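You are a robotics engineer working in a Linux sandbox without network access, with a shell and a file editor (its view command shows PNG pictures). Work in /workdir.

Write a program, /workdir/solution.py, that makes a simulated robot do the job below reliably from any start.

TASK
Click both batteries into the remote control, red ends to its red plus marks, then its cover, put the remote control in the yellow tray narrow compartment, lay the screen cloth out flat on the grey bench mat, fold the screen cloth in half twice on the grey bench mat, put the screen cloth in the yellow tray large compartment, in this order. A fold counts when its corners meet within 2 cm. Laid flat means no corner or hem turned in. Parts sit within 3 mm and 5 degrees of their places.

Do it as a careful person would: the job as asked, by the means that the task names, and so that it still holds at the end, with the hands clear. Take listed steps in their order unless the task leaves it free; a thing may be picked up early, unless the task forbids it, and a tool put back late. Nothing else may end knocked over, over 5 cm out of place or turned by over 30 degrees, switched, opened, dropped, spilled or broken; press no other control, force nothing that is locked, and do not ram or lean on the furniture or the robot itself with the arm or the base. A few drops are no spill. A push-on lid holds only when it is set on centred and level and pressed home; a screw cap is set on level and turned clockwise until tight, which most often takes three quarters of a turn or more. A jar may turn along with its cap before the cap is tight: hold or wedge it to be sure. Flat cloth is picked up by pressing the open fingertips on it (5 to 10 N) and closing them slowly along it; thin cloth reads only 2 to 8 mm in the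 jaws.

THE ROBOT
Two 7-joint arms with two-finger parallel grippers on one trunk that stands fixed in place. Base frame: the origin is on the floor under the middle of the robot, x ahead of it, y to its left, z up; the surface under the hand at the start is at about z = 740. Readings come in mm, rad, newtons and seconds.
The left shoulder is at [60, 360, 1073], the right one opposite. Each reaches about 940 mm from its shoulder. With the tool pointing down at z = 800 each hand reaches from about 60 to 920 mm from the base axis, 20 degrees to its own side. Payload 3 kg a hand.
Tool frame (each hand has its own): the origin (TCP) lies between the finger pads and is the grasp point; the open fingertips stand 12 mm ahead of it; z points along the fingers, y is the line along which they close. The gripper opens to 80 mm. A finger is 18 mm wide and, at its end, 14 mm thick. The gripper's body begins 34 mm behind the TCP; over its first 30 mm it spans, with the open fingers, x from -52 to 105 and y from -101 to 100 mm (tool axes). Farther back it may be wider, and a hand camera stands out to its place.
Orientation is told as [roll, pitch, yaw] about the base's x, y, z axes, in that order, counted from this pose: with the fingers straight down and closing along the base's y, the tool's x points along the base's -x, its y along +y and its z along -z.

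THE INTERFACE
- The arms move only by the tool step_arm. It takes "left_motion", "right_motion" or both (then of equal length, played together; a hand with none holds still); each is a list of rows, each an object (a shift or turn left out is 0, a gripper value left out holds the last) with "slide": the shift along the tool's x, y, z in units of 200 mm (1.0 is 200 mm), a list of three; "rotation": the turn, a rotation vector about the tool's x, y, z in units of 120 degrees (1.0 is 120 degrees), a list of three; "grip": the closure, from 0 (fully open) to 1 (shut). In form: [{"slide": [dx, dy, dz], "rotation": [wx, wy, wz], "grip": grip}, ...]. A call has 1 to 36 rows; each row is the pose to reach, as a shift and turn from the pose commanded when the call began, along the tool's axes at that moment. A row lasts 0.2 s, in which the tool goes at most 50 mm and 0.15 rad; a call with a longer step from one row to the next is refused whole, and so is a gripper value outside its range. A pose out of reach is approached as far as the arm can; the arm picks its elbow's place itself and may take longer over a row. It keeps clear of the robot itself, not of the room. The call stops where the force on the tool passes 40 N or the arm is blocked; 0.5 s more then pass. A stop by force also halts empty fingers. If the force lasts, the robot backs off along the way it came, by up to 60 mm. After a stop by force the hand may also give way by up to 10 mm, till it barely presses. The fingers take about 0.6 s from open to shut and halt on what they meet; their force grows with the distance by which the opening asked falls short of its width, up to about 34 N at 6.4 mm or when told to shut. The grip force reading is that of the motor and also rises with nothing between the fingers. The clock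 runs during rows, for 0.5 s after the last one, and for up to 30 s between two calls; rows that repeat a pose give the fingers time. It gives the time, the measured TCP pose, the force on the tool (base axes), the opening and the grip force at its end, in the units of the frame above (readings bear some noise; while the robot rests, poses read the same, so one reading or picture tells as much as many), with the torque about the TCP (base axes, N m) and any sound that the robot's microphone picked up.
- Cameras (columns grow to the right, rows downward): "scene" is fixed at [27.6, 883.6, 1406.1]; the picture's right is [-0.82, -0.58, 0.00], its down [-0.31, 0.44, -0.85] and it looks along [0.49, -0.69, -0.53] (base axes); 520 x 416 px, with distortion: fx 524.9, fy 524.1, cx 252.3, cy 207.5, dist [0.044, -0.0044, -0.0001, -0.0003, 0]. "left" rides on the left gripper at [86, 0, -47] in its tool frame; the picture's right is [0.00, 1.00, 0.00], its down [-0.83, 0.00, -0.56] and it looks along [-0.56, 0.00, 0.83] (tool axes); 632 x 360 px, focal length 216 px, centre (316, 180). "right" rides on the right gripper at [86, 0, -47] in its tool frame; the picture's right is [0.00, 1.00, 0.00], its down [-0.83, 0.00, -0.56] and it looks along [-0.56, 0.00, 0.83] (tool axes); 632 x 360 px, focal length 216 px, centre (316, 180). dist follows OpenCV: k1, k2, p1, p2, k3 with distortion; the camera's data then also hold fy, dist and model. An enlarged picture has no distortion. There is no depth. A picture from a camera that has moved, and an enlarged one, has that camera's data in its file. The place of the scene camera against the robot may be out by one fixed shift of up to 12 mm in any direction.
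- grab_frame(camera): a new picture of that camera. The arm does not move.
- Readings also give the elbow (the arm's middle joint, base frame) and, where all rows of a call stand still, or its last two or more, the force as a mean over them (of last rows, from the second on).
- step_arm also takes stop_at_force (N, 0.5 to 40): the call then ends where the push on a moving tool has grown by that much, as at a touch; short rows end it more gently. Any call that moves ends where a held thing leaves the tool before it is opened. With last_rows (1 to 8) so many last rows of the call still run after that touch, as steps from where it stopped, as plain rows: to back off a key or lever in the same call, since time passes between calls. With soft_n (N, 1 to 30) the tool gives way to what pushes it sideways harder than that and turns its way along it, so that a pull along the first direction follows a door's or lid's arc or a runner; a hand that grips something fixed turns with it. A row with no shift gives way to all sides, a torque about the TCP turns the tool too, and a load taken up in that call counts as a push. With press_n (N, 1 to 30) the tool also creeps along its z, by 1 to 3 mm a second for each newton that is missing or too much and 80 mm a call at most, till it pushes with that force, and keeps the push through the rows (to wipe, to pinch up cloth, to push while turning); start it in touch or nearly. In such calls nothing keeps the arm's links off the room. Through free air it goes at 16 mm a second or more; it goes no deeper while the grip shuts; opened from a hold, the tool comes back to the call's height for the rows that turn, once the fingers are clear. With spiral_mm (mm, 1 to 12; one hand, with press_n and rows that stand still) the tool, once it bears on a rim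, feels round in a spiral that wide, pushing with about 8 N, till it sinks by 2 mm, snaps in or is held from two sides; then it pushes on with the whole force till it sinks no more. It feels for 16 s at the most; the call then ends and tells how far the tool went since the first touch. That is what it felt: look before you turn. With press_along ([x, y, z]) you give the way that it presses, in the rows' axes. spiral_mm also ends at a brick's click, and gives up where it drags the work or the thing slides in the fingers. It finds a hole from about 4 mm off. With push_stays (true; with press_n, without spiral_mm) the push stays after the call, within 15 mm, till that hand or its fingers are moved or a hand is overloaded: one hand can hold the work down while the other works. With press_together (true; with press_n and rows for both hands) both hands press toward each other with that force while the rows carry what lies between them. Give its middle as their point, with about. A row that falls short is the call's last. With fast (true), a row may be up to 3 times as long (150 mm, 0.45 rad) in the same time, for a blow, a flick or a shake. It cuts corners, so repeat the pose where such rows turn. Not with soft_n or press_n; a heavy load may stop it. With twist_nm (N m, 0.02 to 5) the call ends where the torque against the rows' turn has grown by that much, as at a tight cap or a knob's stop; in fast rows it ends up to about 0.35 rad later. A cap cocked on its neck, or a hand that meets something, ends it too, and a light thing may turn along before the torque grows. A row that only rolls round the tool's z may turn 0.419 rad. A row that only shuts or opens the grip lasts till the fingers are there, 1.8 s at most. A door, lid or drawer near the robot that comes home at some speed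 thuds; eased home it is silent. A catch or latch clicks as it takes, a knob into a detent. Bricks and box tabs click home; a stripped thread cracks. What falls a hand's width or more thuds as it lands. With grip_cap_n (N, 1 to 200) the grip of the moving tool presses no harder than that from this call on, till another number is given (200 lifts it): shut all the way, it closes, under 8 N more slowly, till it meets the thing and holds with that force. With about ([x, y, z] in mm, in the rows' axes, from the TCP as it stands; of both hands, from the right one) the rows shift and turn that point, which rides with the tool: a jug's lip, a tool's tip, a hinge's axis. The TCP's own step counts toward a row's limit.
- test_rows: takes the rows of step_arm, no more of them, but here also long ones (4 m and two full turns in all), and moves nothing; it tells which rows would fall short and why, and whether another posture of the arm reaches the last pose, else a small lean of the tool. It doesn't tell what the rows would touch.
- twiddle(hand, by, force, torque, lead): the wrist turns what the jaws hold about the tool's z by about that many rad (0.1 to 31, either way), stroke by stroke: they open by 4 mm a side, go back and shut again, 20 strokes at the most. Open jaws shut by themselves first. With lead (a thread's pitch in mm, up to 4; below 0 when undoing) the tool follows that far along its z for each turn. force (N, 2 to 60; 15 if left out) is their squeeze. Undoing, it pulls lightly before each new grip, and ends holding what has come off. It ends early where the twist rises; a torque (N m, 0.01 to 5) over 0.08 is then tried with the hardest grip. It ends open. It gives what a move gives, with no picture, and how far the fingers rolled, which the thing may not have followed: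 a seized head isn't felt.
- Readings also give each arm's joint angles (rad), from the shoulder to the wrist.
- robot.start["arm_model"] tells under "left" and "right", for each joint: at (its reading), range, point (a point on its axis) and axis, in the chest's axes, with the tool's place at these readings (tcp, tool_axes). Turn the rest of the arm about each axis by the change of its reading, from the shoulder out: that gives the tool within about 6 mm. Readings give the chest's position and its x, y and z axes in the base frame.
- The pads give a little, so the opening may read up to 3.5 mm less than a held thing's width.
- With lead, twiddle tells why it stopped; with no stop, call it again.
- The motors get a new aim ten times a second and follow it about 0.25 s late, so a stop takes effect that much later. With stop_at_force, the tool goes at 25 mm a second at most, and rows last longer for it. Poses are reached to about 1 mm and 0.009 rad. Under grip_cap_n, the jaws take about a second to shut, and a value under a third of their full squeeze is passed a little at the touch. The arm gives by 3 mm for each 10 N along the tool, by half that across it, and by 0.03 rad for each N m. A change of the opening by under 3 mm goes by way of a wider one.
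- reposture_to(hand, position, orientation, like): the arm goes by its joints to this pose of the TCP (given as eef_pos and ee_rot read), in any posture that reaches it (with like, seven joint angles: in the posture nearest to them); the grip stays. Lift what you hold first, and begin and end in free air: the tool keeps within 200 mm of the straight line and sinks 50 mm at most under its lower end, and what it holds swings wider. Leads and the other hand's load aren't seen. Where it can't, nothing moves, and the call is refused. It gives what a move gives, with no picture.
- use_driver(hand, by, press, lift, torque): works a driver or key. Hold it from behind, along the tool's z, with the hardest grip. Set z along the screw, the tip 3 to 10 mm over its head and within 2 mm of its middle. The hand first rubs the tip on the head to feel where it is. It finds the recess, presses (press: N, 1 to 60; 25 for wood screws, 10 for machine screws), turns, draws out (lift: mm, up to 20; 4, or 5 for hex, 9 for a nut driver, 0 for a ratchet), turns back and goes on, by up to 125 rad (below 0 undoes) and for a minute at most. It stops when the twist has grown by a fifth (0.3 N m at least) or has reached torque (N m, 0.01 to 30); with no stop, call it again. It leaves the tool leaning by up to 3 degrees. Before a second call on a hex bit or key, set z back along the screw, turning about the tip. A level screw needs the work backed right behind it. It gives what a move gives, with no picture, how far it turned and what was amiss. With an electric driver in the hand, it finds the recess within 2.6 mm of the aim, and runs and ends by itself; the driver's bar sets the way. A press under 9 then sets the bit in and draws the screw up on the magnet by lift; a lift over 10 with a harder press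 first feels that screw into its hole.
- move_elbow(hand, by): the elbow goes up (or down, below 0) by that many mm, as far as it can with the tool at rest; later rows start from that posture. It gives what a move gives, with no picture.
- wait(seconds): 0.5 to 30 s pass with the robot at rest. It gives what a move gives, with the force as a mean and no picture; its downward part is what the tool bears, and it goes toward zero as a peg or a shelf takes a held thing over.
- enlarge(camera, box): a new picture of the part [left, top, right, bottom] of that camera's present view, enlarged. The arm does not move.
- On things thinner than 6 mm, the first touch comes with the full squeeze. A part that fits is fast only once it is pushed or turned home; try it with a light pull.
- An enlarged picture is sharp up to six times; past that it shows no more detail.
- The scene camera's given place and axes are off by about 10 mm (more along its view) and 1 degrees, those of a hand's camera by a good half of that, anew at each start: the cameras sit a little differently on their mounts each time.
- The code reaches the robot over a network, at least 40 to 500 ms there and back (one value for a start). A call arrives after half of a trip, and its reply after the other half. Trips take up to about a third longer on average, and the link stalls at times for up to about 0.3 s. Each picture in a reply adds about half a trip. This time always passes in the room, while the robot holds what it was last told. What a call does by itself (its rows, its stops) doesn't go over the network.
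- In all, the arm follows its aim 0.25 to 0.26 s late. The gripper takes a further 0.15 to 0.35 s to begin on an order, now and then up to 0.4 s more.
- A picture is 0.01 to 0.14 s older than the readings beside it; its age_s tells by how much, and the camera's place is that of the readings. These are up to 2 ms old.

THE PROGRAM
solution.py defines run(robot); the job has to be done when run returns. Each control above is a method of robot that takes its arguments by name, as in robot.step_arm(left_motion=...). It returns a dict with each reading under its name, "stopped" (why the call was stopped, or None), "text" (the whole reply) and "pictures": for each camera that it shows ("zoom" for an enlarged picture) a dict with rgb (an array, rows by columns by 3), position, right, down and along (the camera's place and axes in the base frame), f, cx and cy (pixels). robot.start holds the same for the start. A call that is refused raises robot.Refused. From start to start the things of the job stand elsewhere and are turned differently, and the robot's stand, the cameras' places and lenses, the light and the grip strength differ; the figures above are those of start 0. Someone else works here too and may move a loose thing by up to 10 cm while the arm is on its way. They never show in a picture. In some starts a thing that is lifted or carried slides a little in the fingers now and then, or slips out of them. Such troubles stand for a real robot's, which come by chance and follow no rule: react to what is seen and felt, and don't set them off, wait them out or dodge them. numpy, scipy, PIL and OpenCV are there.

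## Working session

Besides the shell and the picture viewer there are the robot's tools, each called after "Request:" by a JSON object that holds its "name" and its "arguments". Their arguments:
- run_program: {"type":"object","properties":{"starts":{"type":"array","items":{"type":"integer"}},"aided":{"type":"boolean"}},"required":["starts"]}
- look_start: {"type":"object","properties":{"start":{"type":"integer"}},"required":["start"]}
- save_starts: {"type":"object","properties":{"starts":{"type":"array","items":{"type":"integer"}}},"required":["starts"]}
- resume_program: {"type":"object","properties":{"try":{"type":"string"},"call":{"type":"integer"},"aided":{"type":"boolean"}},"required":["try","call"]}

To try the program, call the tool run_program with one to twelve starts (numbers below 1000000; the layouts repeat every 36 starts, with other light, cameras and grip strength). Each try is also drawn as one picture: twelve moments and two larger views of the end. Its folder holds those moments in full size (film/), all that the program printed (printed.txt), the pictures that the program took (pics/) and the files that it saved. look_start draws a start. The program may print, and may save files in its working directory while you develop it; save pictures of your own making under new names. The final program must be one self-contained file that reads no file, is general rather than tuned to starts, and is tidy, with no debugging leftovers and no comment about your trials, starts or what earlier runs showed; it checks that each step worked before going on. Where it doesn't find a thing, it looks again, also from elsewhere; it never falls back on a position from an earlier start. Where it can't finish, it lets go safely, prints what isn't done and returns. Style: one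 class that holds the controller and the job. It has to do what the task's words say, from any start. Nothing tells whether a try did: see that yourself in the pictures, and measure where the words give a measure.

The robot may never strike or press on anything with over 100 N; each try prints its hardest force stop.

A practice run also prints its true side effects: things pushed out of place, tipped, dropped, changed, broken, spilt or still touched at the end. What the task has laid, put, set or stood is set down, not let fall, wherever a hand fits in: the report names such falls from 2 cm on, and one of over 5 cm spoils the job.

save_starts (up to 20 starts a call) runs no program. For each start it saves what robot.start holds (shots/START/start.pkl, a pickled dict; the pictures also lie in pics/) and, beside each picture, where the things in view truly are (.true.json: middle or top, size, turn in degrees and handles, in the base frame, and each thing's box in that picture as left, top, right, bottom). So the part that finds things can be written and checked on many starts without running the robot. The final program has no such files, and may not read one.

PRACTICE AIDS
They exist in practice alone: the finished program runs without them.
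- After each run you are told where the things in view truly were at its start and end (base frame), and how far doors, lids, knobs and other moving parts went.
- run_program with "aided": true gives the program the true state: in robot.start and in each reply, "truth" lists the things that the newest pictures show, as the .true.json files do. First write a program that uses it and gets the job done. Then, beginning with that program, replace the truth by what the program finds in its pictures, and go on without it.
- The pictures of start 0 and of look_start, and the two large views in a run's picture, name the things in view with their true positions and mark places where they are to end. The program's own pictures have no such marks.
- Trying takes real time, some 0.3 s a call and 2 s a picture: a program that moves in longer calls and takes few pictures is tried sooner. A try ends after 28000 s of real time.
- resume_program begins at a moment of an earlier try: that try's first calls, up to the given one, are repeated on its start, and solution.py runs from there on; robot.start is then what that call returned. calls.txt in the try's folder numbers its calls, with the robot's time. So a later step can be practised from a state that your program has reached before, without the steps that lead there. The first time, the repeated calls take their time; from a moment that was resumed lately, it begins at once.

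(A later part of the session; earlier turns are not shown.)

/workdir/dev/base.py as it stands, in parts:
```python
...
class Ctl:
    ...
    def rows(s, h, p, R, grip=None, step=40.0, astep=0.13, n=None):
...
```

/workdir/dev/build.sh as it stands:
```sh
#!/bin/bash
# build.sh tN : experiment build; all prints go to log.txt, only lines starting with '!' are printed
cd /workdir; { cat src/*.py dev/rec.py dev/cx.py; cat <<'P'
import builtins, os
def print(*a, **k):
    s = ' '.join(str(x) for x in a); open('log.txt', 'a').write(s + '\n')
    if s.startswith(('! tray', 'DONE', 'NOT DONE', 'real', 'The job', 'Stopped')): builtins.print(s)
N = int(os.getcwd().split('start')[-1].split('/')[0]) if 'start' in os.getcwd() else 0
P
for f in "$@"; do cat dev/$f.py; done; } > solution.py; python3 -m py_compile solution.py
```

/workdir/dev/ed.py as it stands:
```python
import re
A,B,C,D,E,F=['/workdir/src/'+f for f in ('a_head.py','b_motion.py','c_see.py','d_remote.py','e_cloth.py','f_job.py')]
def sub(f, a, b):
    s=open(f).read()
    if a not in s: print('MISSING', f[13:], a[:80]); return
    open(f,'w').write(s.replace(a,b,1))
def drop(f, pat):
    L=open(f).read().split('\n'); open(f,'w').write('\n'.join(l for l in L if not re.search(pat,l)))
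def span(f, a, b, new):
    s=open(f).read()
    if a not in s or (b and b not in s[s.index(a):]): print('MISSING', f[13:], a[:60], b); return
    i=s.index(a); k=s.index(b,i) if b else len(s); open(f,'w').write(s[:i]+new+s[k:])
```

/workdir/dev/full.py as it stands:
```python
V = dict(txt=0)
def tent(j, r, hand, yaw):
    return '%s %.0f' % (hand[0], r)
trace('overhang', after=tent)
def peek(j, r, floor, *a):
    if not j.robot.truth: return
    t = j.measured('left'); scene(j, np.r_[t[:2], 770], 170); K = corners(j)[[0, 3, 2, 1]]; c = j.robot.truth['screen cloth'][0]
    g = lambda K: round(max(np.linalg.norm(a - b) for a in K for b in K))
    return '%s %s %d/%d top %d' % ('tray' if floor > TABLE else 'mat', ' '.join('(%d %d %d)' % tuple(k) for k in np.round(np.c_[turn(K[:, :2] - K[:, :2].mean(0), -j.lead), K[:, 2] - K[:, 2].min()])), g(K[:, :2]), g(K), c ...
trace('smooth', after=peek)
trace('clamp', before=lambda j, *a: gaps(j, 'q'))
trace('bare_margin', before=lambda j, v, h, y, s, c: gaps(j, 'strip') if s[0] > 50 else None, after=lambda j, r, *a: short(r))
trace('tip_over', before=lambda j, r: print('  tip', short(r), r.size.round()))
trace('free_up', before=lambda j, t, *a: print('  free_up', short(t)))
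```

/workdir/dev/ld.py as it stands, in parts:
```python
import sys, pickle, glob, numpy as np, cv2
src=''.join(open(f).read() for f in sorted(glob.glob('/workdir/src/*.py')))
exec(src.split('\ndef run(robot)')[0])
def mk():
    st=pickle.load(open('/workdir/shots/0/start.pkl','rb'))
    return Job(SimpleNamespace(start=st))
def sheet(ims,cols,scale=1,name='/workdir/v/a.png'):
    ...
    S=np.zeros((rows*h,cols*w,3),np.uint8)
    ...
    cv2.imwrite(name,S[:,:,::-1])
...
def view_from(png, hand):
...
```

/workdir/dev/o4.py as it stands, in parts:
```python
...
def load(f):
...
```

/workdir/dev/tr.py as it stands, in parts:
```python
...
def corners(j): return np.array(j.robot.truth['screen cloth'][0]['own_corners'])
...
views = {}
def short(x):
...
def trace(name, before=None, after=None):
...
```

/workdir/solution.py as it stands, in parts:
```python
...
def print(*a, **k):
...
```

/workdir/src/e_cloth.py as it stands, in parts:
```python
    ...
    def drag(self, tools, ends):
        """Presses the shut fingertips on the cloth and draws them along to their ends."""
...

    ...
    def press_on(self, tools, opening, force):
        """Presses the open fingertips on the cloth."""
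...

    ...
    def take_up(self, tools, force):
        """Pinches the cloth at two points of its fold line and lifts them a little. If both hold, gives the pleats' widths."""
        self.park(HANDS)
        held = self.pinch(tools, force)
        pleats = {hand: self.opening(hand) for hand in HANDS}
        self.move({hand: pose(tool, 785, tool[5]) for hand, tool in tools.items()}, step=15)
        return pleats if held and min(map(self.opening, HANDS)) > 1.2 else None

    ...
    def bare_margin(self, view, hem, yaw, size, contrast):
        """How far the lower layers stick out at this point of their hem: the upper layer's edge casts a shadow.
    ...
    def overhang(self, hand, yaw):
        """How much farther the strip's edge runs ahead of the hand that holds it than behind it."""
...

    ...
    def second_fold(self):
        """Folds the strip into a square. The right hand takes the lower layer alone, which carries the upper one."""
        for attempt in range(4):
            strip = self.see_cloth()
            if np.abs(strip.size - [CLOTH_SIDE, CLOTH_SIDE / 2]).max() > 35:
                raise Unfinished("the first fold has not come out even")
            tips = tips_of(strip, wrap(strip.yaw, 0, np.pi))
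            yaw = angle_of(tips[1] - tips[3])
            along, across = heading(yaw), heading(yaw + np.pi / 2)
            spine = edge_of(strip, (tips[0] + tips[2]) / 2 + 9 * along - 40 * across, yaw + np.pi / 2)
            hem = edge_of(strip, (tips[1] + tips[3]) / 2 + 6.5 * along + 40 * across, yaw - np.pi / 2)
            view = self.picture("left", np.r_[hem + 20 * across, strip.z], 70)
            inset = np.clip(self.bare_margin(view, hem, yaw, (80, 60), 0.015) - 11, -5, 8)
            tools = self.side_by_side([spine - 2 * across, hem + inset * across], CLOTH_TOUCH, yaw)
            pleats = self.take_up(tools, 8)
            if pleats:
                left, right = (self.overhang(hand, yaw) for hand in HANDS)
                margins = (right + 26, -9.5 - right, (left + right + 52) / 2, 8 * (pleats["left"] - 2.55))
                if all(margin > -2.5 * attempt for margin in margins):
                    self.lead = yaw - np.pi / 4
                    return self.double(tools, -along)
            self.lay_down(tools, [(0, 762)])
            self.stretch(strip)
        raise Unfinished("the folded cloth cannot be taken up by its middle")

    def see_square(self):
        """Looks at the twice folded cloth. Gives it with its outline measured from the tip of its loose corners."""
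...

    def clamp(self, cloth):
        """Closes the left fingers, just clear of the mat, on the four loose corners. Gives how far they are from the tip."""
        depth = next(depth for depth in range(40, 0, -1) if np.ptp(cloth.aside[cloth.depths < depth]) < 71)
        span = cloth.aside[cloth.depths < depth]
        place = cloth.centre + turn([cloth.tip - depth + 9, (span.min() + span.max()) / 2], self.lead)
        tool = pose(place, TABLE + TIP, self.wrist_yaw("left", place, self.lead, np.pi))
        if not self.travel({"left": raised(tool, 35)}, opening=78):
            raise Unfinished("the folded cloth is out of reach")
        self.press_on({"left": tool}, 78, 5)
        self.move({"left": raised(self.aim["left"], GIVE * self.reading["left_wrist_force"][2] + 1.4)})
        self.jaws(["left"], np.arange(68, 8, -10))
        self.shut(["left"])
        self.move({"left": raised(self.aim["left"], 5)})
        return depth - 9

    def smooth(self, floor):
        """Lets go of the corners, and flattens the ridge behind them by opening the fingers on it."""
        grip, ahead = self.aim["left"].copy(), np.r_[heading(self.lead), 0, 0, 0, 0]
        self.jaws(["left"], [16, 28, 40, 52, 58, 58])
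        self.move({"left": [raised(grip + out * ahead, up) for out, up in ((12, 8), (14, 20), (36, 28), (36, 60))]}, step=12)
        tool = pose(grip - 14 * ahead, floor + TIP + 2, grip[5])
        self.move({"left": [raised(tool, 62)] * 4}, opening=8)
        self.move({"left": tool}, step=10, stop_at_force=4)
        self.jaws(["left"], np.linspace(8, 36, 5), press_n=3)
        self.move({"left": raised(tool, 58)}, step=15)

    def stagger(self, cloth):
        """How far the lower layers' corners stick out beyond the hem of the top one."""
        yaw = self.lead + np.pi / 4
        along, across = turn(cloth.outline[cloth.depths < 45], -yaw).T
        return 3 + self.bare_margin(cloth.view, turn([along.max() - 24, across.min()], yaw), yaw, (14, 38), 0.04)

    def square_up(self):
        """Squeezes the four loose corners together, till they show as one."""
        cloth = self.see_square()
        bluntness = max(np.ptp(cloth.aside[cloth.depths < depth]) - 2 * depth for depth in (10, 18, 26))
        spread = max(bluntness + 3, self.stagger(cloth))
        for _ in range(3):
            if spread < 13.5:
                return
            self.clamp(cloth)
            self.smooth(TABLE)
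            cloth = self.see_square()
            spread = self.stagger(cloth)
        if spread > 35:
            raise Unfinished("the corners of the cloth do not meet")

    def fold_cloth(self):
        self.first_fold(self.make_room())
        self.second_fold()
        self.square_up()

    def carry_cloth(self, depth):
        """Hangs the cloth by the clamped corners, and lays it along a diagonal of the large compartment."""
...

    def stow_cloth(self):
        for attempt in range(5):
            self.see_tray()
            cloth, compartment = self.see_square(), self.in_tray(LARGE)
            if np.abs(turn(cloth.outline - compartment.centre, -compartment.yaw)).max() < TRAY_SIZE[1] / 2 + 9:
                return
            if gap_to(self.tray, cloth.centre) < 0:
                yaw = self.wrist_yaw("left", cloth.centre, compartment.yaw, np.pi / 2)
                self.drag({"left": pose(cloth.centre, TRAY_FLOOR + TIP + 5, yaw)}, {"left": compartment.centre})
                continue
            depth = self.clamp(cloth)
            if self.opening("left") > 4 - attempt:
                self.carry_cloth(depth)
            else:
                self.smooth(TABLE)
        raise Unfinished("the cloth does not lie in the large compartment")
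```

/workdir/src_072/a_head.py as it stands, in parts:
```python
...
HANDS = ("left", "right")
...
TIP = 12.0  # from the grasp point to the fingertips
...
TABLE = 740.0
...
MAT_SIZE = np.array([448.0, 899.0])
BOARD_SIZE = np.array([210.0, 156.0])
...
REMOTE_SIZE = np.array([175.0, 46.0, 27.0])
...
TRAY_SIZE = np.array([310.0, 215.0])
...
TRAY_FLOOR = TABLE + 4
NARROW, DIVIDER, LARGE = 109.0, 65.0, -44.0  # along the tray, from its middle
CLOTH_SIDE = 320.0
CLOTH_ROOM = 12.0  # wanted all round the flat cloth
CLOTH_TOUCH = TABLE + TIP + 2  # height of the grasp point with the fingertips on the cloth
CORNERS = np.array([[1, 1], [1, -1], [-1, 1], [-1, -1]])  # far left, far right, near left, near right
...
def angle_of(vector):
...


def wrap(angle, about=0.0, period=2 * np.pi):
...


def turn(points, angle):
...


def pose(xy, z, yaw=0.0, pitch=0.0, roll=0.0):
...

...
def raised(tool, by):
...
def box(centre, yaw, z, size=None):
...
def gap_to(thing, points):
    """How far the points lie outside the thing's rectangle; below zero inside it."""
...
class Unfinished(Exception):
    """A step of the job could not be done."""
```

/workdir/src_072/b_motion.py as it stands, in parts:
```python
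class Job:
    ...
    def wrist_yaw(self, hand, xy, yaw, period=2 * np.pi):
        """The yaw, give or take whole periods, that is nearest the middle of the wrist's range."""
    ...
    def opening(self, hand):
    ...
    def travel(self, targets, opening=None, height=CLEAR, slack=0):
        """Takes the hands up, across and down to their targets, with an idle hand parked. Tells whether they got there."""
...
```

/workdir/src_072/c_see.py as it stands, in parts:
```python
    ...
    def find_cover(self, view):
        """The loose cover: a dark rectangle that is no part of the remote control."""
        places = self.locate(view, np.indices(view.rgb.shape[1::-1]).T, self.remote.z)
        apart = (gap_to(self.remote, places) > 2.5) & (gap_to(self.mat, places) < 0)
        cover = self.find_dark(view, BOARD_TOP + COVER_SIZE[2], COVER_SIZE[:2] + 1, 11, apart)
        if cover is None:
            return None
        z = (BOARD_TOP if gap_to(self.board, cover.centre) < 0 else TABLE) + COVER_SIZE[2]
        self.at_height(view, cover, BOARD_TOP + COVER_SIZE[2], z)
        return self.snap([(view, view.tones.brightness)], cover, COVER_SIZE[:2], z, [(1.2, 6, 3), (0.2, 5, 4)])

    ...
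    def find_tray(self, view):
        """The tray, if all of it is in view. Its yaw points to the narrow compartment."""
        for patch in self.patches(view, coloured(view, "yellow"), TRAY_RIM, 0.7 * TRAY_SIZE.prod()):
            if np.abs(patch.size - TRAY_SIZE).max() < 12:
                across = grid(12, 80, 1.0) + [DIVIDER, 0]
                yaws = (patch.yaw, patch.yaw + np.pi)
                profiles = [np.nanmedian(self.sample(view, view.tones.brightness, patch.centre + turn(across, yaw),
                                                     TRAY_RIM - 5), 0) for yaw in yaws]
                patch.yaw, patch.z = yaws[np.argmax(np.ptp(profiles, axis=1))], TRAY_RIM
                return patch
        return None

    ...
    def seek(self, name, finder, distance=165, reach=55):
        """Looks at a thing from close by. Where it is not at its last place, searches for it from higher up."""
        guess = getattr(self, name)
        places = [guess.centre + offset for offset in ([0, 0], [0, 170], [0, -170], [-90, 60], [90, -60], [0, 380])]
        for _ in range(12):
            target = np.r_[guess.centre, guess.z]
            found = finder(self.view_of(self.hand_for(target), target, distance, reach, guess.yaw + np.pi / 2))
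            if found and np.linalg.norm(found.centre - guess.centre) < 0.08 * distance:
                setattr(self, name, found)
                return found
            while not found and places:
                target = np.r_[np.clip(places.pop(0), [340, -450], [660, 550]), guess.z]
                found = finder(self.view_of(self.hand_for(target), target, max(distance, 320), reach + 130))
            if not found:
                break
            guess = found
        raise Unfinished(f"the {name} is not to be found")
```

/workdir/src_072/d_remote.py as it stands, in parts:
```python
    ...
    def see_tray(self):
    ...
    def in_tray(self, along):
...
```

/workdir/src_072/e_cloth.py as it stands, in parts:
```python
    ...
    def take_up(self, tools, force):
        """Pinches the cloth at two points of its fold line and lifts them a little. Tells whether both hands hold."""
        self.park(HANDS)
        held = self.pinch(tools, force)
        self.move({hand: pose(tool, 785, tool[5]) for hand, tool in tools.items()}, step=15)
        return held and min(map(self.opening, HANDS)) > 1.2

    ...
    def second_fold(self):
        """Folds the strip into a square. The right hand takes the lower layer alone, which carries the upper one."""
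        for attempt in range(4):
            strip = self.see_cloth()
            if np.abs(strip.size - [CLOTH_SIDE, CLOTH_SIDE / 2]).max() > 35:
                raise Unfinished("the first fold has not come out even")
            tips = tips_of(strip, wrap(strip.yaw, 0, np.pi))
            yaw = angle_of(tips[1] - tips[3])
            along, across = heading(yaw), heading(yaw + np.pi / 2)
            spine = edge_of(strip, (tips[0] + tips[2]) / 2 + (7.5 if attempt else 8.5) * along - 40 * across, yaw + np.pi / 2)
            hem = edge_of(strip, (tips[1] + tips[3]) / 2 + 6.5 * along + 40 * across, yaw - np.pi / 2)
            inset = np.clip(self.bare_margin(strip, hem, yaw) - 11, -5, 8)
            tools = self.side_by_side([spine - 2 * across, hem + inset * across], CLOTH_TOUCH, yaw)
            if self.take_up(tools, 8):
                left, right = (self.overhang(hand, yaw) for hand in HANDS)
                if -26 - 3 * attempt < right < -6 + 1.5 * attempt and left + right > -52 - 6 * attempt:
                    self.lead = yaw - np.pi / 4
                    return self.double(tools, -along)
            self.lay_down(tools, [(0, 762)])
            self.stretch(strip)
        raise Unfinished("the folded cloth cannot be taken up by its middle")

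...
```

View /workdir/v/a.png

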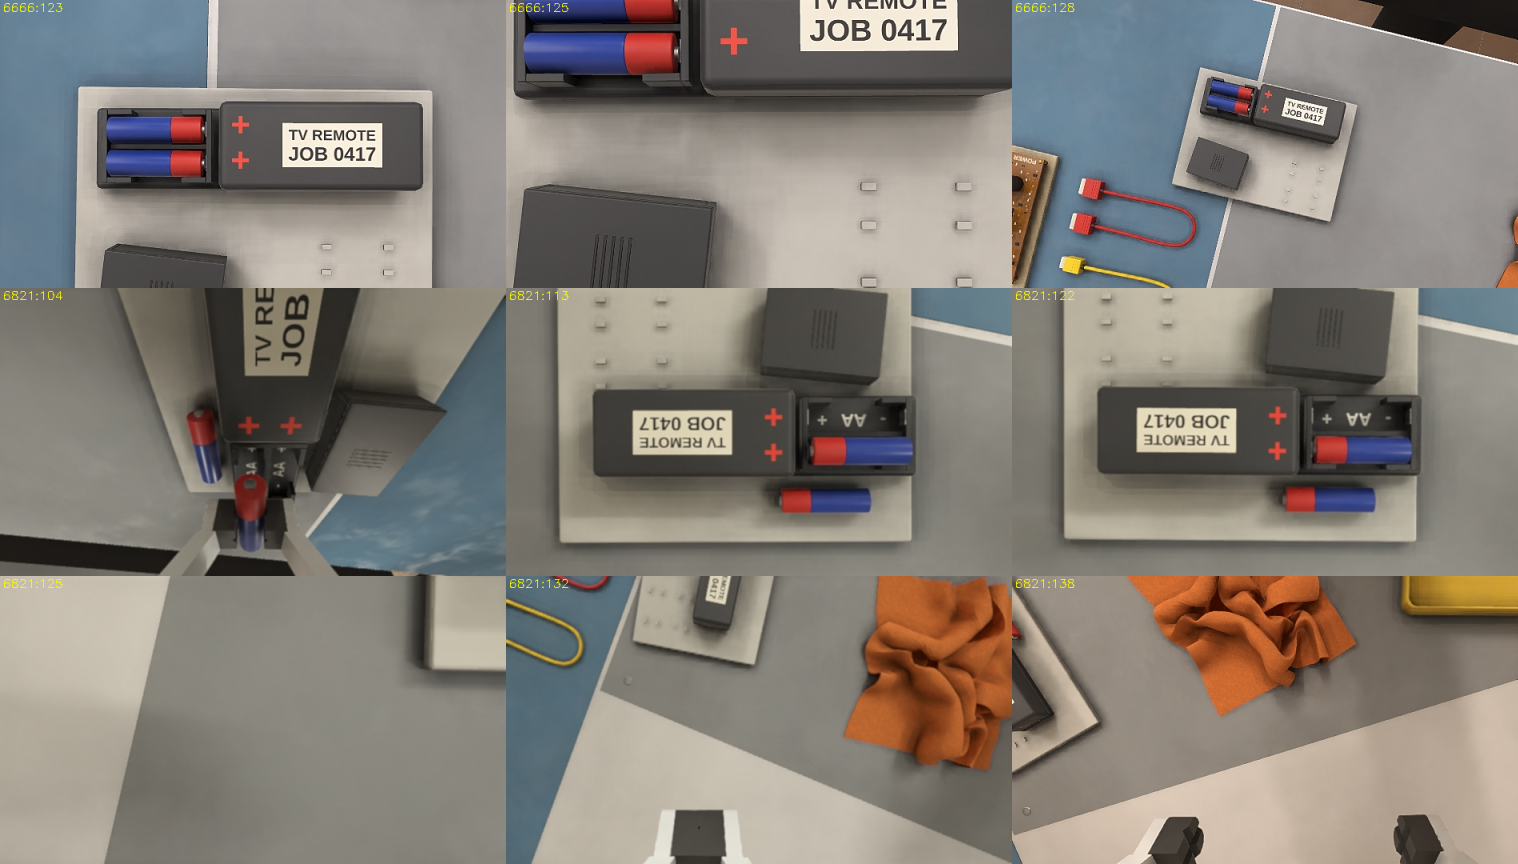

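```bash
cd /workdir; cat > /tmp/c.py <<'EOF'
import re,glob,sys,numpy as np
for run in sys.argv[1:]:
  for f in sorted(glob.glob(f'/workdir/runs/{run}_start*/log.txt')):
    s=''; K=None; op=None
    for l in open(f):
        m=re.findall(r'\((-?\d+) (-?\d+)(?: (-?\d+))?\)',l)
        if l.startswith('! q') and len(m)==4: K=np.array([[float(x or 0) for x in t] for t in m]); hard=''
        if 'HARD' in l and K is not None: hard+='H'
        if l.startswith('  shut') and K is not None: op=l.split()[1]
        if 'smooth' in l and len(m)==4 and K is not None:
            N=np.array([[float(x or 0) for x in t] for t in m])
            rel=lambda K:(K[0,:2]-K[2:,:2].mean(0))
            s+=' | %s%s %-7s K0(%+3.0f%+3.0f)>(%+3.0f%+3.0f) g%s'%(l.split()[1][0],hard,op,*rel(K),*rel(N),l.split()[-3])
    if s: print(f.split('start')[1][:4],s)
EOF
python3 /tmp/c.py 071 072 073; grep -n "hover\|h=" runs/066_start*/log.txt | head -5; grep -h "" runs/066_start*/log.txt | grep -i "shut\|hover" | head -20
```

```text
5814  | m 4.5/29  K0(+13-24)>( +2+12) g19/21 | t 5.8/31  K0( +2+12)>( +0 +3) g11/11
5868  | m 4.5/27  K0( +6-17)>( +4 +0) g7/11 | t 6.5/19  K0( +4 +0)>( +3 +4) g11/16
5918  | m 4.7/32  K0( -4 -6)>(-14+10) g24/25 | t 6.1/26  K0(-14+10)>(-15 -2) g22/24
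5941  | m 4.5/25  K0( -0-10)>( -3-14) g18/18 | t 4.7/32  K0( -4-12)>( -4-12) g23/23
5981  | m 7.1/5   K0(-10 +9)>(-16 +7) g18/18 | t 6.3/17  K0(-16 +8)>(-18 +5) g22/22
6020  | m 6.3/24  K0( +0+12)>( +2 +6) g10/13 | t 7.1/24  K0( +2 +6)>( +0 +5) g9/12
6060  | m 4.0/26  K0( -4-12)>( -8 +3) g18/21 | t 6.1/13  K0( -8 +3)>(-18 -7) g21/22
6110  | m 5.4/32  K0( -2-14)>( -2 -8) g22/22 | t 5.5/32  K0( -2 -8)>(-10 -9) g16/20
6149  | mH 4.0/36  K0( +6-19)>( -0 -9) g10/11 | t 5.6/37  K0( -0 -9)>( -0-13) g15/15
6189  | m 4.3/34  K0(-11 -3)>( -8 -4) g17/23 | m 4.7/31  K0( -8 -4)>(-14 +4) g16/22 | t 5.0/29  K0(-14 +4)>(-20 -8) g22/25
6212  | m 6.4/28  K0( +6-16)>( +5 -8) g12/14 | t 6.4/26  K0( +5 -8)>( +4 -8) g13/19
6250  | m 3.9/37  K0( -6-15)>(-16 +0) g21/23 | m 4.6/36  K0(-16 +2)>(-14 -4) g22/23 | m 5.1/32  K0(-14 -4)>(-17 -2) g23/23 | t 5.5/30  K0(-18 -2)>(-20-14) g31/31
6266  | m 5.0/32  K0(+12-14)>( +7 -8) g11/12 | t 5.3/32  K0( +7 -7)>(+10 +3) g17/18
6304  | mH 4.9/17  K0(+16-24)>(+13-12) g20/21 | t 6.3/16  K0(+12-14)>(+14-12) g21/23
6381  | m 4.8/20  K0(+18-24)>(+15-11) g21/23 | t 6.1/17  K0(+15-11)>(+13 -8) g15/19
6418  | m 5.9/21  K0(+14+16)>( -4+12) g21/21 | t 7.3/21  K0( -4+12)>(+12 +0) g16/17
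6457  | m 6.2/6   K0(+16-21)>( +8 +3) g12/14 | t 6.4/19  K0( +8 +2)>(+11 -8) g14/18
6495  | m 5.3/32  K0( -2+18)>( -5 +4) g12/13 | m 6.4/33  K0( -6 +4)>(-10 -1) g20/22 | mH 6.6/32  K0(-10 -1)>(-13 -3) g21/22 | t 6.6/31  K0(-13 -3)>(-16+15) g25/27
6537  | m 4.1/26  K0( +6-20)>(+12 +0) g26/27 | tH 6.3/19  K0(+12 +0)>( +5 +8) g14/21
6575  | m 7.5/6   K0( +8-20)>( +4 -4) g5/7 | t 6.8/20  K0( +4 -4)>( +6-15) g19/21
6616  | m 4.9/25  K0(+16-23)>(+12 -9) g26/27 | t 6.4/32  K0(+12-10)>(+14 -6) g25/28
6627  | m 2.4/23  K0(+27-40)>(+26-38) g58/58 | mH 2.5/17  K0(+24-40)>(+24-28) g49/49 | m 2.6/24  K0(+21-30)>(+18-20) g42/42 | t 4.6/10  K0(+16-21)>(+16-13) g37/37
6703  | m 6.1/5   K0(+18-27)>(+17-10) g21/21 | m 5.8/17  K0(+16-12)>(+14 -8) g17/18 | m 5.6/26  K0(+14 -8)>(+10 -8) g12/13 | t 6.5/26  K0(+10 -8)>( +0 -6) g10/10
6743  | mH 4.7/23  K0(+12-22)>( +6 -4) g23/23 | t 6.9/23  K0( +6 -4)>( +4 -0) g20/27
6784  | mH 5.5/24  K0(+12-23)>(+10 -6) g14/15 | t 6.4/32  K0( +9 -6)>( +8 -6) g12/13
6859  | m 5.2/26  K0(+18-28)>(+16-16) g25/25 | m 5.5/25  K0(+16-17)>(+12 -6) g15/16 | t 5.6/26  K0(+12 -6)>(+11 +0) g12/13
6900  | m 5.0/34  K0(+11-21)>( -2-17) g17/17 | t 7.1/29  K0( -2-17)>( -6-20) g22/22
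6939  | t 4.9/21  K0( -7-11)>(-24-73) g77/77
6978  | t 4.7/20  K0(-20+22)>(-46-78) g101/101
7016  | m 4.5/7   K0( +2-16)>( +5 -4) g8/8 | t 6.3/15  K0( +5 -4)>( -2-20) g23/24
7054  | mH 4.6/36  K0(+12-22)>(+10-12) g22/22 | t 5.6/31  K0(+10-12)>(+11-10) g20/21
runs/066_start3904/log.txt:1:V {'txt': 0, 'spine': 7, 'hem': 3.5, 'hover': 0.3, 'pace': 8}
runs/066_start3904/log.txt:15:  hover 0.3 752.4 0.0
runs/066_start3904/log.txt:22:  hover 0.3 752.3 0.2
runs/066_start3904/log.txt:29:  hover 0.3 752.2 0.5
runs/066_start3941/log.txt:1:V {'txt': 0, 'spine': 7, 'hem': 3.5, 'hover': 0.9, 'pace': 8}
V {'txt': 0, 'spine': 7, 'hem': 3.5, 'hover': 0.3, 'pace': 8}
  shut 2.3/32 2.7/16 
  shut 2.7/32 2.5/17 
  hover 0.3 752.4 0.0
  shut 4.9/32 
  hover 0.3 752.3 0.2
  shut 6.5/32 
  hover 0.3 752.2 0.5
  shut 6.2/24 
V {'txt': 0, 'spine': 7, 'hem': 3.5, 'hover': 0.9, 'pace': 8}
  shut 2.7/13 2.8/11 
  shut 1.9/25 2.6/13 
  hover 0.9 752.3 0.9
  shut 5.6/25 
  hover 0.9 752.1 0.5
  shut 7.1/8 
  hover 0.9 752.3 0.1
  shut 5.7/25 
V {'txt': 0, 'spine': 7, 'hem': 3.5, 'hover': 1.5, 'pace': 8}
  shut 2.7/26 2.4/26 
```

```bash
cd /workdir; for f in runs/066_start*/log.txt; do echo "$(echo $f | cut -c15-18) $(sed -n '/hover 0\|hover 1/,$p' $f | grep -E "hover|shut|HARD" | cut -c1-32 | sed 's/HARD.*/HARD/; s/ shut//; s/hover/|/' | tr -d '\n')"; done; grep -n -A14 "hover" dev/v[1-5].py | grep -v "^--" | head -60; ls dev
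```

```text
3904   | 0.3 752.4 0.0  4.9/32   | 0.3 752.3 0.2  6.5/32   | 0.3 752.2 0.5  6.2/24 
3941   | 0.9 752.3 0.9  5.6/25   | 0.9 752.1 0.5  7.1/8   | 0.9 752.3 0.1  5.7/25 
3979   | 1.5 752.2 0.9  7.9/6   | 1.5 752.2 0.9  7.4/24   | 1.5 752.2 0.0  7.3/24 
4020   | 0.3 752.4 1.9  4.0/9   | 0.3 752.4 0.0  4.9/26   | 0.3 752.3 0.0  5.0/26 
4057   | 0.9 752.3 0.2  4.8/37   | 0.9 752.2 1.1  6.3/32   | 0.9 752.3 0.0  6.7/32 
4095   | 1.5 752.2 0.8  5.1/30   | 1.5 752.4 0.4  7.2/20   | 1.5 752.3 0.9  8.0/7 
4135   | 0.3 752.4 0.1  6.6/11   | 0.3 752.2 0.0  HARD  4.9/32   | 0.3 752.2 0.0  HARD  6.3/32 
4175   | 0.9 752.4 -0.2  5.5/32   | 0.9 752.3 0.2  6.8/30   | 0.9 752.2 0.1  6.0/33 
4182   | 1.5 752.3 0.9  5.2/30   | 1.5 752.4 0.6  6.0/32   | 1.5 752.2 0.1  6.1/32 
4215   | 0.3 752.4 0.0  HARD  4.5/37   | 0.3 752.4 -0.1  6.2/35   | 0.3 752.2 0.0  HARD  6.6/30 
4254   | 0.9 752.2 0.3  4.0/38   | 0.9 752.3 0.0  HARD  4.4/38   | 0.9 752.3 0.1  5.1/30 
4295   | 1.5 752.3 1.0  4.1/33   | 1.5 752.2 0.1  6.4/11   | 1.5 752.1 1.3  4.5/32 
dev/v2.py:2:V = dict(txt=0, spine=7, hem=3.5, hover=[0.3, 0.9, 1.5][v % 3], pace=[8, 16][v // 3 % 2])
dev/v2.py-3-def peek(j, tag, h, lead, *more):
dev/v2.py-4-    r = j.reading; t = j.measured(h); A = axes_of(t); F = r[h + '_wrist_force'][2]
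dev/v2.py-5-    info = 'tilt%.1f F%.0f lever%.0f z%.1f' % (78 * A[2, 1], F, 1000 * heading(t[5]) @ r[h + '_moment'][:2] / max(F, 1), t[2]) if 0 else ''
dev/v2.py-6-    scene(j, np.r_[t[:2] - 70 * heading(lead), 770], 170); K = corners(j)[[0, 3, 2, 1]]
dev/v2.py-7-    print('  peek', len(j.robot.log) - 1, tag, ' '.join('(%d %d %d)' % tuple(k) for k in np.round(np.c_[turn(K[:, :2] - t[:2], -lead), K[:, 2] - 740])), info, *more)
dev/v2.py-8-Job.peek = peek
dev/v2.py-9-def run(robot):
dev/v2.py-10-    j = Job(Rec(robot)); print('V', V)
dev/v2.py-11-    for step in (j.survey, j.fold_cloth, j.stow_cloth):
dev/v2.py-12-        try: step()
dev/v2.py-13-        except Unfinished as e: print('NOT DONE', e)
dev/v2.py-14-    j.withdraw()
ba0.py
ba1.py
ba2.py
base.py
build.sh
cl.py
cx.py
d1.py
e1.py
e10.py
e11.py
e12.py
e13.py
e14.py
e15.py
e16.py
e2.py
e3.py
e4.py
e5.py
e6.py
e7.py
e8.py
e9.py
ed.py
f1.py
full.py
k1.py
kk.py
lay.py
lay2.py
lay3.py
ld.py
lg.sh
mot.py
o1.py
o2.py
o3.py
o4.py
o5.py
o6.py
o7.py
o8.py
o9.py
p1.py
p2.py
p3.py
p4.py
pick.py
plan.py
rec.py
rect.py
s1.py
s2.py
s3.py
sheet.py
t1.py
t2.py
t3.py
t4.py
t5.py
t6.py
t7.py
t8.py
t9.py
table.py
tile.py
tr.py
v1.py
v2.py
v3.py
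v4.py
v5.py
v6.py
z0.py
z1.py
zl.py
```

```bash
cd /workdir; cat > /tmp/s5.py <<'EOF'
exec(open('/workdir/dev/ld.py').read())
j=mk(); rows=[]
for run in sys.argv[1:]:
  for f in sorted(glob.glob(f'/workdir/runs/{run}_start*/views.pkl')):
    V=pickle.load(open(f,'rb'))
    for tag in V:
        if not tag.startswith('q'): continue
        c,K,lens=V[tag]; j.lens=lens
        if K is None or not hasattr(c,'view'): continue
        j.lead=lead=wrap(c.yaw+np.pi/4, angle_of(K.mean(0)-c.centre), np.pi/2); yaw=lead+np.pi/4
        out,c.aside=turn(c.outline-c.centre,-lead).T; c.depths=out.max()-out
        dy=j.stagger(c); along,across=turn(c.outline[c.depths<45],-yaw).T
        dx=along.max()-along[(0.4*along-across).argmax()]
        est=np.hypot(dx,dy) if dy>3 else 3
        KL=turn(K,-lead); g=max(np.linalg.norm(a-b) for a in K for b in K); r=(KL[1,0]+KL[2,0]-KL[0,0]-KL[3,0])/2
        rows.append((est,dy,dx,g,r,gap_to(box([500,420],0,0,np.array([500,300])),c.centre)<0))
for k,r in enumerate(sorted(rows)): print('%2.0f(%2.0f,%2.0f) g%2.0f r%+3.0f%s'%(*r[:5],'T' if r[5] else ' '),end=' | ' if k%7<6 else '\n')
EOF
python3 /tmp/s5.py 068 069 071 072 073 | tail -17
```

```text
 3( 3, 4) g10 r -1  |  3( 3, 4) g16 r -1T |  3( 3, 4) g 5 r -1  |  3( 3, 4) g18 r -3  |  3( 3, 5) g 7 r -3  |  3( 3, 5) g15 r+11  |  3( 3, 5) g21 r+14T
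 3( 3, 5) g22 r +5  |  3( 3, 5) g16 r +9  |  3( 3, 5) g26 r +5  |  3( 3, 5) g23 r +1  |  3( 3, 5) g12 r -2  |  3( 3, 6) g22 r+16T |  3( 3, 6) g26 r -9 
 3( 3, 6) g18 r+14  |  3( 3, 6) g23 r +7T |  3( 3, 6) g 4 r +2  |  3( 3, 7) g21 r +5  |  3( 3, 8) g17 r+13T |  3( 3,10) g13 r -0T |  3( 3,10) g17 r +6 
 3( 3,11) g12 r +2  |  3( 3,12) g20 r +8  |  3( 3,15) g22 r -0  |  3( 3,16) g28 r -6  |  3( 3,16) g21 r+12  |  3( 3,18) g22 r+11  |  3( 3,20) g42 r-13 
 3( 3,21) g23 r+13  |  8( 8, 1) g19 r+12  |  8( 7, 3) g13 r -2T |  8( 8, 4) g 9 r +1T |  9( 8, 4) g108 r-50T | 10(10, 3) g14 r -4T | 10(10, 1) g12 r -8T
10(10, 2) g11 r -2  | 10(10, 3) g17 r+13T | 10( 9, 5) g18 r +7  | 11( 8, 7) g15 r -1  | 11(10, 2) g12 r -9  | 11(10, 2) g13 r -9  | 11( 9, 6) g15 r+11 
11(10, 4) g22 r -7  | 11(11, 2) g30 r+22T | 11(10, 5) g16 r +8  | 12(10, 5) g14 r -6T | 12(12, 1) g14 r -9  | 12(10, 6) g14 r -3  | 12( 8, 9) g 8 r -2T
12(12, 3) g15 r +8  | 12( 6,10) g16 r -1  | 12(10, 6) g20 r -6  | 13(12, 1) g16 r -8T | 13(11, 7) g19 r -5  | 14(12, 8) g12 r -8  | 15(14, 1) g12 r +6T
15( 7,13) g98 r-43T | 15(14, 4) g16 r -8T | 15(12, 9) g14 r -5T | 16(14, 7) g24 r-10  | 16(16, 1) g17 r-12  | 16(14, 9) g18 r -3T | 17(14,10) g15 r-10 
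17(17, 0) g21 r-15  | 17(16, 7) g16 r +8  | 17(16, 5) g14 r +5  | 17(17, 4) g21 r-13  | 18(14,11) g20 r -2  | 18(10,15) g49 r-16  | 18(18, 4) g20 r-10 
18( 9,16) g18 r +6  | 18(14,11) g19 r -1  | 18(10,15) g17 r +1  | 18(14,12) g19 r -0  | 19(16, 9) g19 r -4  | 19(12,14) g20 r +1  | 19(18, 8) g40 r-13 
20(19, 4) g32 r -5  | 20(12,16) g28 r +5  | 20(16,13) g23 r -3  | 20(20, 2) g21 r-13  | 21(16,13) g20 r -1  | 21(17,12) g22 r -3  | 22(11,19) g36 r -6 
22(20,10) g24 r -5  | 22(18,13) g23 r -3  | 23(21, 8) g24 r -7  | 23(10,20) g22 r +7T | 23(20,10) g25 r -6  | 23(20,12) g28 r -5  | 23(23, 3) g23 r-12 
23(22, 8) g25 r-13  | 24(21,12) g25 r +1  | 24(22,10) g27 r -8  | 24(24, 6) g33 r-14  | 24(21,12) g26 r -5  | 25(22,11) g26 r -7  | 25(24, 9) g28 r-12 
25(24, 6) g29 r-13  | 26(25, 8) g30 r-13  | 27(27, 1) g26 r-10  | 27(27, 2) g23 r-11T | 27(24,12) g29 r -9  | 27(22,16) g57 r-20  | 28(25,12) g31 r -9 
28(27, 7) g39 r-12  | 28(24,14) g25 r-11  | 28(26, 9) g37 r-15  | 29(28,10) g31 r-11  | 30(30, 4) g33 r-20T | 31(31, 4) g32 r-18T | 32(30, 8) g36 r-13 
32(30, 9) g34 r -9  | 34(32,12) g37 r-15  | 34(33, 9) g38 r-15  | 37(35,11) g39 r-15  | 38(33,19) g58 r-18  | 39(32,22) g21 r+13  | 43(36,22) g57 r-14 
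```

```bash
cd /workdir; cat > /tmp/e.py <<'EOF'
exec(open('/workdir/dev/ed.py').read())
sub(C, '''        apart = (gap_to(self.remote, places) > 2.5) & (gap_to(self.mat, places) < 0)
''', '''        apart = (gap_to(self.remote, places) > 2.5) & ((gap_to(self.mat, places) < 0) | (gap_to(self.board, places) < 130))
''')
sub(C, '''TRAY_RIM, 0.7 * TRAY_SIZE.prod())''', '''TRAY_RIM, 0.2 * TRAY_SIZE.prod())''')
sub(C, '''        places = [guess.centre + offset for offset in ([0, 0], [0, 170], [0, -170], [-90, 60], [90, -60], [0, 380])]
        for _ in range(12):
''', '''        places = [guess.centre, self.board.centre] + [guess.centre + offset for offset in ([0, 170], [0, -170], [-90, 60], [90, -60])]
        places += [self.mat.centre + [0, shift] for shift in (-380, -130, 120, 370)]
        for _ in range(16):
''')
sub(C, '''[340, -450], [660, 550])''', '''[340, -450], [620, 550])''')
span(E, '''            pleats = self.take_up(tools, 8)''', '''                    self.lead = yaw''', '''            if self.take_up(tools, 8):
                left, right = (self.overhang(hand, yaw) for hand in HANDS)
                if abs(right + 17) < 17 + 3 * attempt and abs(left + right + 34) < 24 + 6 * attempt:
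''')
sub(E, '''If both hold, gives the pleats' widths."""''', '''Tells whether both hands hold."""''')
sub(E, '''        pleats = {hand: self.opening(hand) for hand in HANDS}
''', '')
sub(E, '''return pleats if held and min(map(self.opening, HANDS)) > 1.2 else None''', '''return held and min(map(self.opening, HANDS)) > 1.2''')
span(E, '''    def stagger(self, cloth):''', '''    def square_up(''', '''    def spread(self, cloth):
        """How far the corners of the lower layers that show beside the top one lie from its corner."""
        gaps = [0.0]
        for side in (1, -1):
            yaw = self.lead + np.pi / 2 - side * np.pi / 4
            along, across = (turn(cloth.outline[cloth.depths < 45], -yaw) * [side, 1]).T
            bare = self.bare_margin(cloth.view, turn([side * (along.max() - 24), across.min()], yaw), yaw, (14, 38), 0.04)
            if bare:
                gaps.append(np.hypot(bare + 3, along.max() - along[(0.4 * along - across).argmax()]))
        return max(gaps)

''')
EOF
python3 /tmp/e.py; sed -i 's/dy=j.stagger(c); /dy=0; /; s/est=np.hypot(dx,dy) if dy>3 else 3/est=j.spread(c)/; s/%2.0f(%2.0f,%2.0f) g%2.0f r%+3.0f%s.%(\*r\[:5\]/%2.0f g%2.0f r%+3.0f%s'"'"'%(r[0],*r[3:5]/; s/k%7<6/k%11<10/' /tmp/s5.py;  python3 /tmp/s5.py 068 069 071 072 073
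```

```text
 0 g38 r+26T |  0 g24 r+15  |  0 g19 r+11  |  0 g22 r+17T |  0 g15 r +8  |  0 g17 r+10T |  0 g10 r +1  |  0 g10 r +1  |  0 g18 r+11  |  0 g10 r +3  |  0 g 6 r +1 
 0 g 7 r -1  |  0 g23 r +5  |  0 g12 r +1  |  0 g11 r -4  |  0 g20 r+18T |  0 g 5 r -1  |  0 g21 r+14T |  0 g16 r +9  |  0 g22 r+16T |  0 g 4 r +2  |  0 g17 r+13T
 0 g13 r -0T |  0 g22 r -0  |  0 g42 r-13  |  6 g 8 r -2  |  7 g10 r +9  |  7 g13 r +7  |  7 g14 r -6  |  7 g22 r +5  |  7 g18 r+14  |  8 g13 r -3  |  8 g16 r -1T
 8 g19 r+12  |  8 g13 r -2T |  8 g14 r -6  |  8 g 7 r -3  |  8 g 9 r +1T |  9 g108 r-50T |  9 g21 r +5  |  9 g16 r -9  | 10 g14 r -4T | 10 g12 r -8T | 10 g 9 r +3T
10 g11 r -2  | 10 g17 r+13T | 11 g15 r -1  | 11 g12 r -9  | 11 g13 r -9  | 11 g18 r+16T | 11 g15 r+11  | 11 g23 r +7T | 11 g22 r -7  | 11 g30 r+22T | 11 g26 r -9 
11 g16 r+11  | 11 g16 r +8  | 12 g14 r -6T | 12 g14 r -9  | 12 g 5 r +3  | 12 g15 r +8  | 12 g12 r -2  | 12 g10 r -4  | 13 g13 r +2T | 13 g20 r -6  | 13 g16 r -8T
13 g110 r-48T | 13 g31 r+16  | 13 g14 r -9T | 13 g14 r -7T | 13 g19 r -5  | 13 g15 r+11  | 14 g17 r +6  | 14 g10 r -1  | 14 g14 r -3  | 14 g12 r -8  | 15 g12 r +6T
15 g98 r-43T | 15 g16 r -1  | 15 g16 r -8T | 15 g12 r +2  | 16 g24 r-10  | 16 g17 r-12  | 17 g20 r +8  | 17 g21 r-15  | 17 g16 r +8  | 17 g14 r +5  | 17 g14 r -5T
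17 g21 r-13  | 18 g20 r-10T | 18 g18 r -3  | 18 g20 r -2  | 18 g20 r-10  | 18 g18 r +6  | 18 g19 r -1  | 18 g17 r +1  | 18 g19 r -0  | 19 g19 r -4  | 19 g20 r +1 
19 g40 r-13  | 20 g32 r -5  | 20 g28 r +5  | 20 g23 r +1  | 20 g21 r+12  | 20 g23 r -3  | 20 g21 r-13  | 20 g15 r-10  | 20 g18 r -3T | 21 g20 r -1  | 21 g22 r -3 
21 g22 r+11  | 22 g36 r -6  | 22 g24 r -5  | 22 g23 r -3  | 23 g24 r -7  | 23 g22 r +7T | 23 g25 r -6  | 23 g28 r -5  | 23 g23 r-12  | 23 g25 r-13  | 24 g25 r +1 
24 g27 r -8  | 24 g26 r +5  | 24 g33 r-14  | 24 g32 r -5  | 25 g23 r+13  | 25 g26 r -7  | 25 g28 r-12  | 25 g29 r-13  | 25 g28 r -6  | 26 g30 r-13  | 27 g26 r -5 
27 g26 r-10  | 27 g23 r-11T | 27 g29 r -9  | 27 g57 r-20  | 28 g18 r +7  | 28 g31 r -9  | 28 g39 r-12  | 28 g25 r-11  | 28 g37 r-15  | 29 g31 r-11  | 30 g49 r-16 
30 g33 r-20T | 31 g32 r-18T | 31 g 8 r -2T | 32 g36 r-13  | 32 g34 r -9  | 34 g37 r-15  | 34 g38 r-15  | 37 g39 r-15  | 38 g58 r-18  | 39 g21 r+13  | 43 g57 r-14 
```

```bash
cd /workdir; cat > /tmp/e.py <<'EOF'
exec(open('/workdir/dev/ed.py').read())
span(E, '''    def clamp(self, cloth):''', '''        self.press_on({"left": tool}, 78, 5)''', '''    def corner_grip(self, cloth):
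        """Where the open fingers stand beside the loose corners, as far from their tip as can be; and how far that is."""
        depth = next(depth for depth in range(40, 0, -1) if np.ptp(cloth.aside[cloth.depths < depth]) < 71)
        span = cloth.aside[cloth.depths < depth]
        return cloth.centre + turn([cloth.tip - depth + 9, (span.min() + span.max()) / 2], self.lead), depth - 9

    def clamp(self, cloth, floor):
        """Closes the left fingers, just clear of the floor, on the four loose corners."""
        place = self.corner_grip(cloth)[0]
        tool = pose(place, floor + TIP, self.wrist_yaw("left", place, self.lead, np.pi))
        if not self.travel({"left": raised(tool, 35)}, opening=78):
            raise Unfinished("the folded cloth is out of reach")
''')
sub(E, '''        return depth - 9

    def smooth''', '''
    def smooth''')
span(E, '''    def spread(self, cloth):''', '''    def fold_cloth(''', '''    def spread(self, cloth, side=1):
        """How far from the top corner a lower one shows, on the side of the hems (1) or on the other open side (-1)."""
        yaw = self.lead + np.pi / 2 - side * np.pi / 4
        along, across = (turn(cloth.outline[cloth.depths < 45], -yaw) * [side, 1]).T
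        bare = self.bare_margin(cloth.view, turn([side * (along.max() - 24), across.min()], yaw), yaw, (14, 38), 0.04)
        return bare and np.hypot(bare + 3, along.max() - along[(0.4 * along - across).argmax()])

    def square_up(self):
        """Squeezes the four loose corners together, till they show as one."""
        cloth = self.see_square()
        spread = max(self.spread(cloth), self.spread(cloth, -1))
        for allowed in (15, 11.5, 12.5, 17, 20):
            if spread < allowed:
                return
            self.clamp(cloth, TABLE)
            self.smooth(TABLE)
            cloth = self.see_square()
            spread = self.spread(cloth)
        if spread > 35:
            raise Unfinished("the corners of the cloth do not meet")

''')
span(E, '''    def stow_cloth(self):''', None, '''    def slide_in_tray(self, cloth, shift):
        yaw = self.wrist_yaw("left", cloth.centre, self.tray.yaw, np.pi / 2)
        self.drag({"left": pose(cloth.centre, TRAY_FLOOR + TIP + 5, yaw)}, {"left": cloth.centre + shift})

    def square_in_tray(self, cloth, compartment):
        """Squeezes the corners together in the tray, or else slides the cloth off the walls to make room for that."""
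        place = turn(self.corner_grip(cloth)[0] - compartment.centre, -compartment.yaw)
        fingers = np.abs(turn(CORNERS * [9, 56], self.lead - compartment.yaw)).max(0)
        lack = np.clip(np.abs(place) + fingers + 7 - LARGE_SIZE / 2, 0, 18)
        if lack.max() > 4:
            return self.slide_in_tray(cloth, turn(-np.sign(place) * lack, compartment.yaw))
        self.clamp(cloth, TRAY_FLOOR)
        self.smooth(TRAY_FLOOR)

    def stow_cloth(self):
        touches = 3
        for attempt in range(10):
            self.see_tray()
            cloth, compartment = self.see_square(), self.in_tray(LARGE)
            if gap_to(self.tray, cloth.centre) > 0:
                self.clamp(cloth, TABLE)
                if self.opening("left") > ALL_LAYERS - 0.4 * attempt:
                    self.carry_cloth(self.corner_grip(cloth)[1])
                else:
                    self.smooth(TABLE)
            elif (np.abs(turn(cloth.outline - compartment.centre, -compartment.yaw)) > LARGE_SIZE / 2 + 12).any():
                self.slide_in_tray(cloth, compartment.centre - cloth.centre)
            elif touches and self.spread(cloth) > 17:
                touches -= 1
                self.square_in_tray(cloth, compartment)
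            else:
                return
        raise Unfinished("the cloth does not lie in the large compartment")
''')
sub(A, '''CLOTH_SIDE = 320.0
''', '''LARGE_SIZE = np.array([206.0, 212.0])
CLOTH_SIDE = 320.0
ALL_LAYERS = 5.25  # the least that the jaws read on all four corners
''')
sub('/workdir/dev/full.py', '''after=lambda j, r, *a: short(r))
trace('tip''', '''after=lambda j, r, v, h, y, s, c: short(r) if s[0] > 50 else None)
trace('spread', after=lambda j, r, *a: short(r))
trace('slide_in_tray', before=lambda j, c, s: print('  slide', s.round()))
trace('tip''')
EOF
python3 /tmp/e.py; sed -n '/def corner_grip/,/def smooth/p' src/e_cloth.py; cat > /tmp/t2.py <<'EOF'
exec(open('/workdir/dev/ld.py').read())
j=mk()
j.mat=box([480,160],0,740,MAT_SIZE); j.board=box([438,-265],np.radians(91),748,BOARD_SIZE); j.remote=box([397,-267],np.radians(91),775,REMOTE_SIZE[:2])
for p in ('004_zoom','128_zoom','125_zoom'):
    c=j.find_cover(view_from(f'/workdir/runs/073_start6666/pics/{p}.png','right')); print(p, c and (c.centre.round(),np.degrees(c.yaw).round()))
for f in sorted(glob.glob('/workdir/runs/073_start6939/pics/*zoom.png'))[-8:]:
    t=j.find_tray(view_from(f,'left')); print(f[-12:], t and (t.centre.round(),np.degrees(t.yaw).round()))
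EOF
python3 /tmp/t2.py; dev/build.sh tr full
```

```text
    def corner_grip(self, cloth):
        """Where the open fingers stand beside the loose corners, as far from their tip as can be; and how far that is."""
        depth = next(depth for depth in range(40, 0, -1) if np.ptp(cloth.aside[cloth.depths < depth]) < 71)
        span = cloth.aside[cloth.depths < depth]
        return cloth.centre + turn([cloth.tip - depth + 9, (span.min() + span.max()) / 2], self.lead), depth - 9

    def clamp(self, cloth, floor):
        """Closes the left fingers, just clear of the floor, on the four loose corners."""
        place = self.corner_grip(cloth)[0]
        tool = pose(place, floor + TIP, self.wrist_yaw("left", place, self.lead, np.pi))
        if not self.travel({"left": raised(tool, 35)}, opening=78):
            raise Unfinished("the folded cloth is out of reach")
        self.press_on({"left": tool}, 78, 5)
        self.move({"left": raised(self.aim["left"], GIVE * self.reading["left_wrist_force"][2] + 1.4)})
        self.jaws(["left"], np.arange(68, 8, -10))
        self.shut(["left"])
        self.move({"left": raised(self.aim["left"], 5)})

    def smooth(self, floor):
004_zoom (array([ 479., -314.]), np.float64(85.0))
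128_zoom (array([ 478., -309.]), np.float64(84.0))
125_zoom None
380_zoom.png None
384_zoom.png (array([570., 385.]), np.float64(2.0))
388_zoom.png (array([577., 376.]), np.float64(2.0))
392_zoom.png None
397_zoom.png None
399_zoom.png (array([578., 378.]), np.float64(2.0))
403_zoom.png None
407_zoom.png None
```

```bash
cd /workdir; cat > /tmp/t2.py <<'EOF'
exec(open('/workdir/dev/ld.py').read())
j=mk(); ims=[]
for f in sorted(glob.glob('/workdir/runs/073_start6939/pics/*zoom.png'))[-13:-7]:
    v=view_from(f,'left'); t=j.find_tray(v); print(f[-12:], t and (t.centre.round(),np.degrees(t.yaw).round())); ims.append(v.rgb)
sheet(ims,3,0.7)
EOF
python3 /tmp/t2.py; python3 -c "
L=[6,17,25,31,35,0,9,20,22,23,29,14]; print([36*(196+i)+l for i,l in enumerate(L)])"
```

```text
328_zoom.png None
329_zoom.png None
357_zoom.png None
359_zoom.png (array([571., 385.]), np.float64(2.0))
361_zoom.png None
380_zoom.png None
[7062, 7109, 7153, 7195, 7235, 7236, 7281, 7328, 7366, 7403, 7445, 7466]
```

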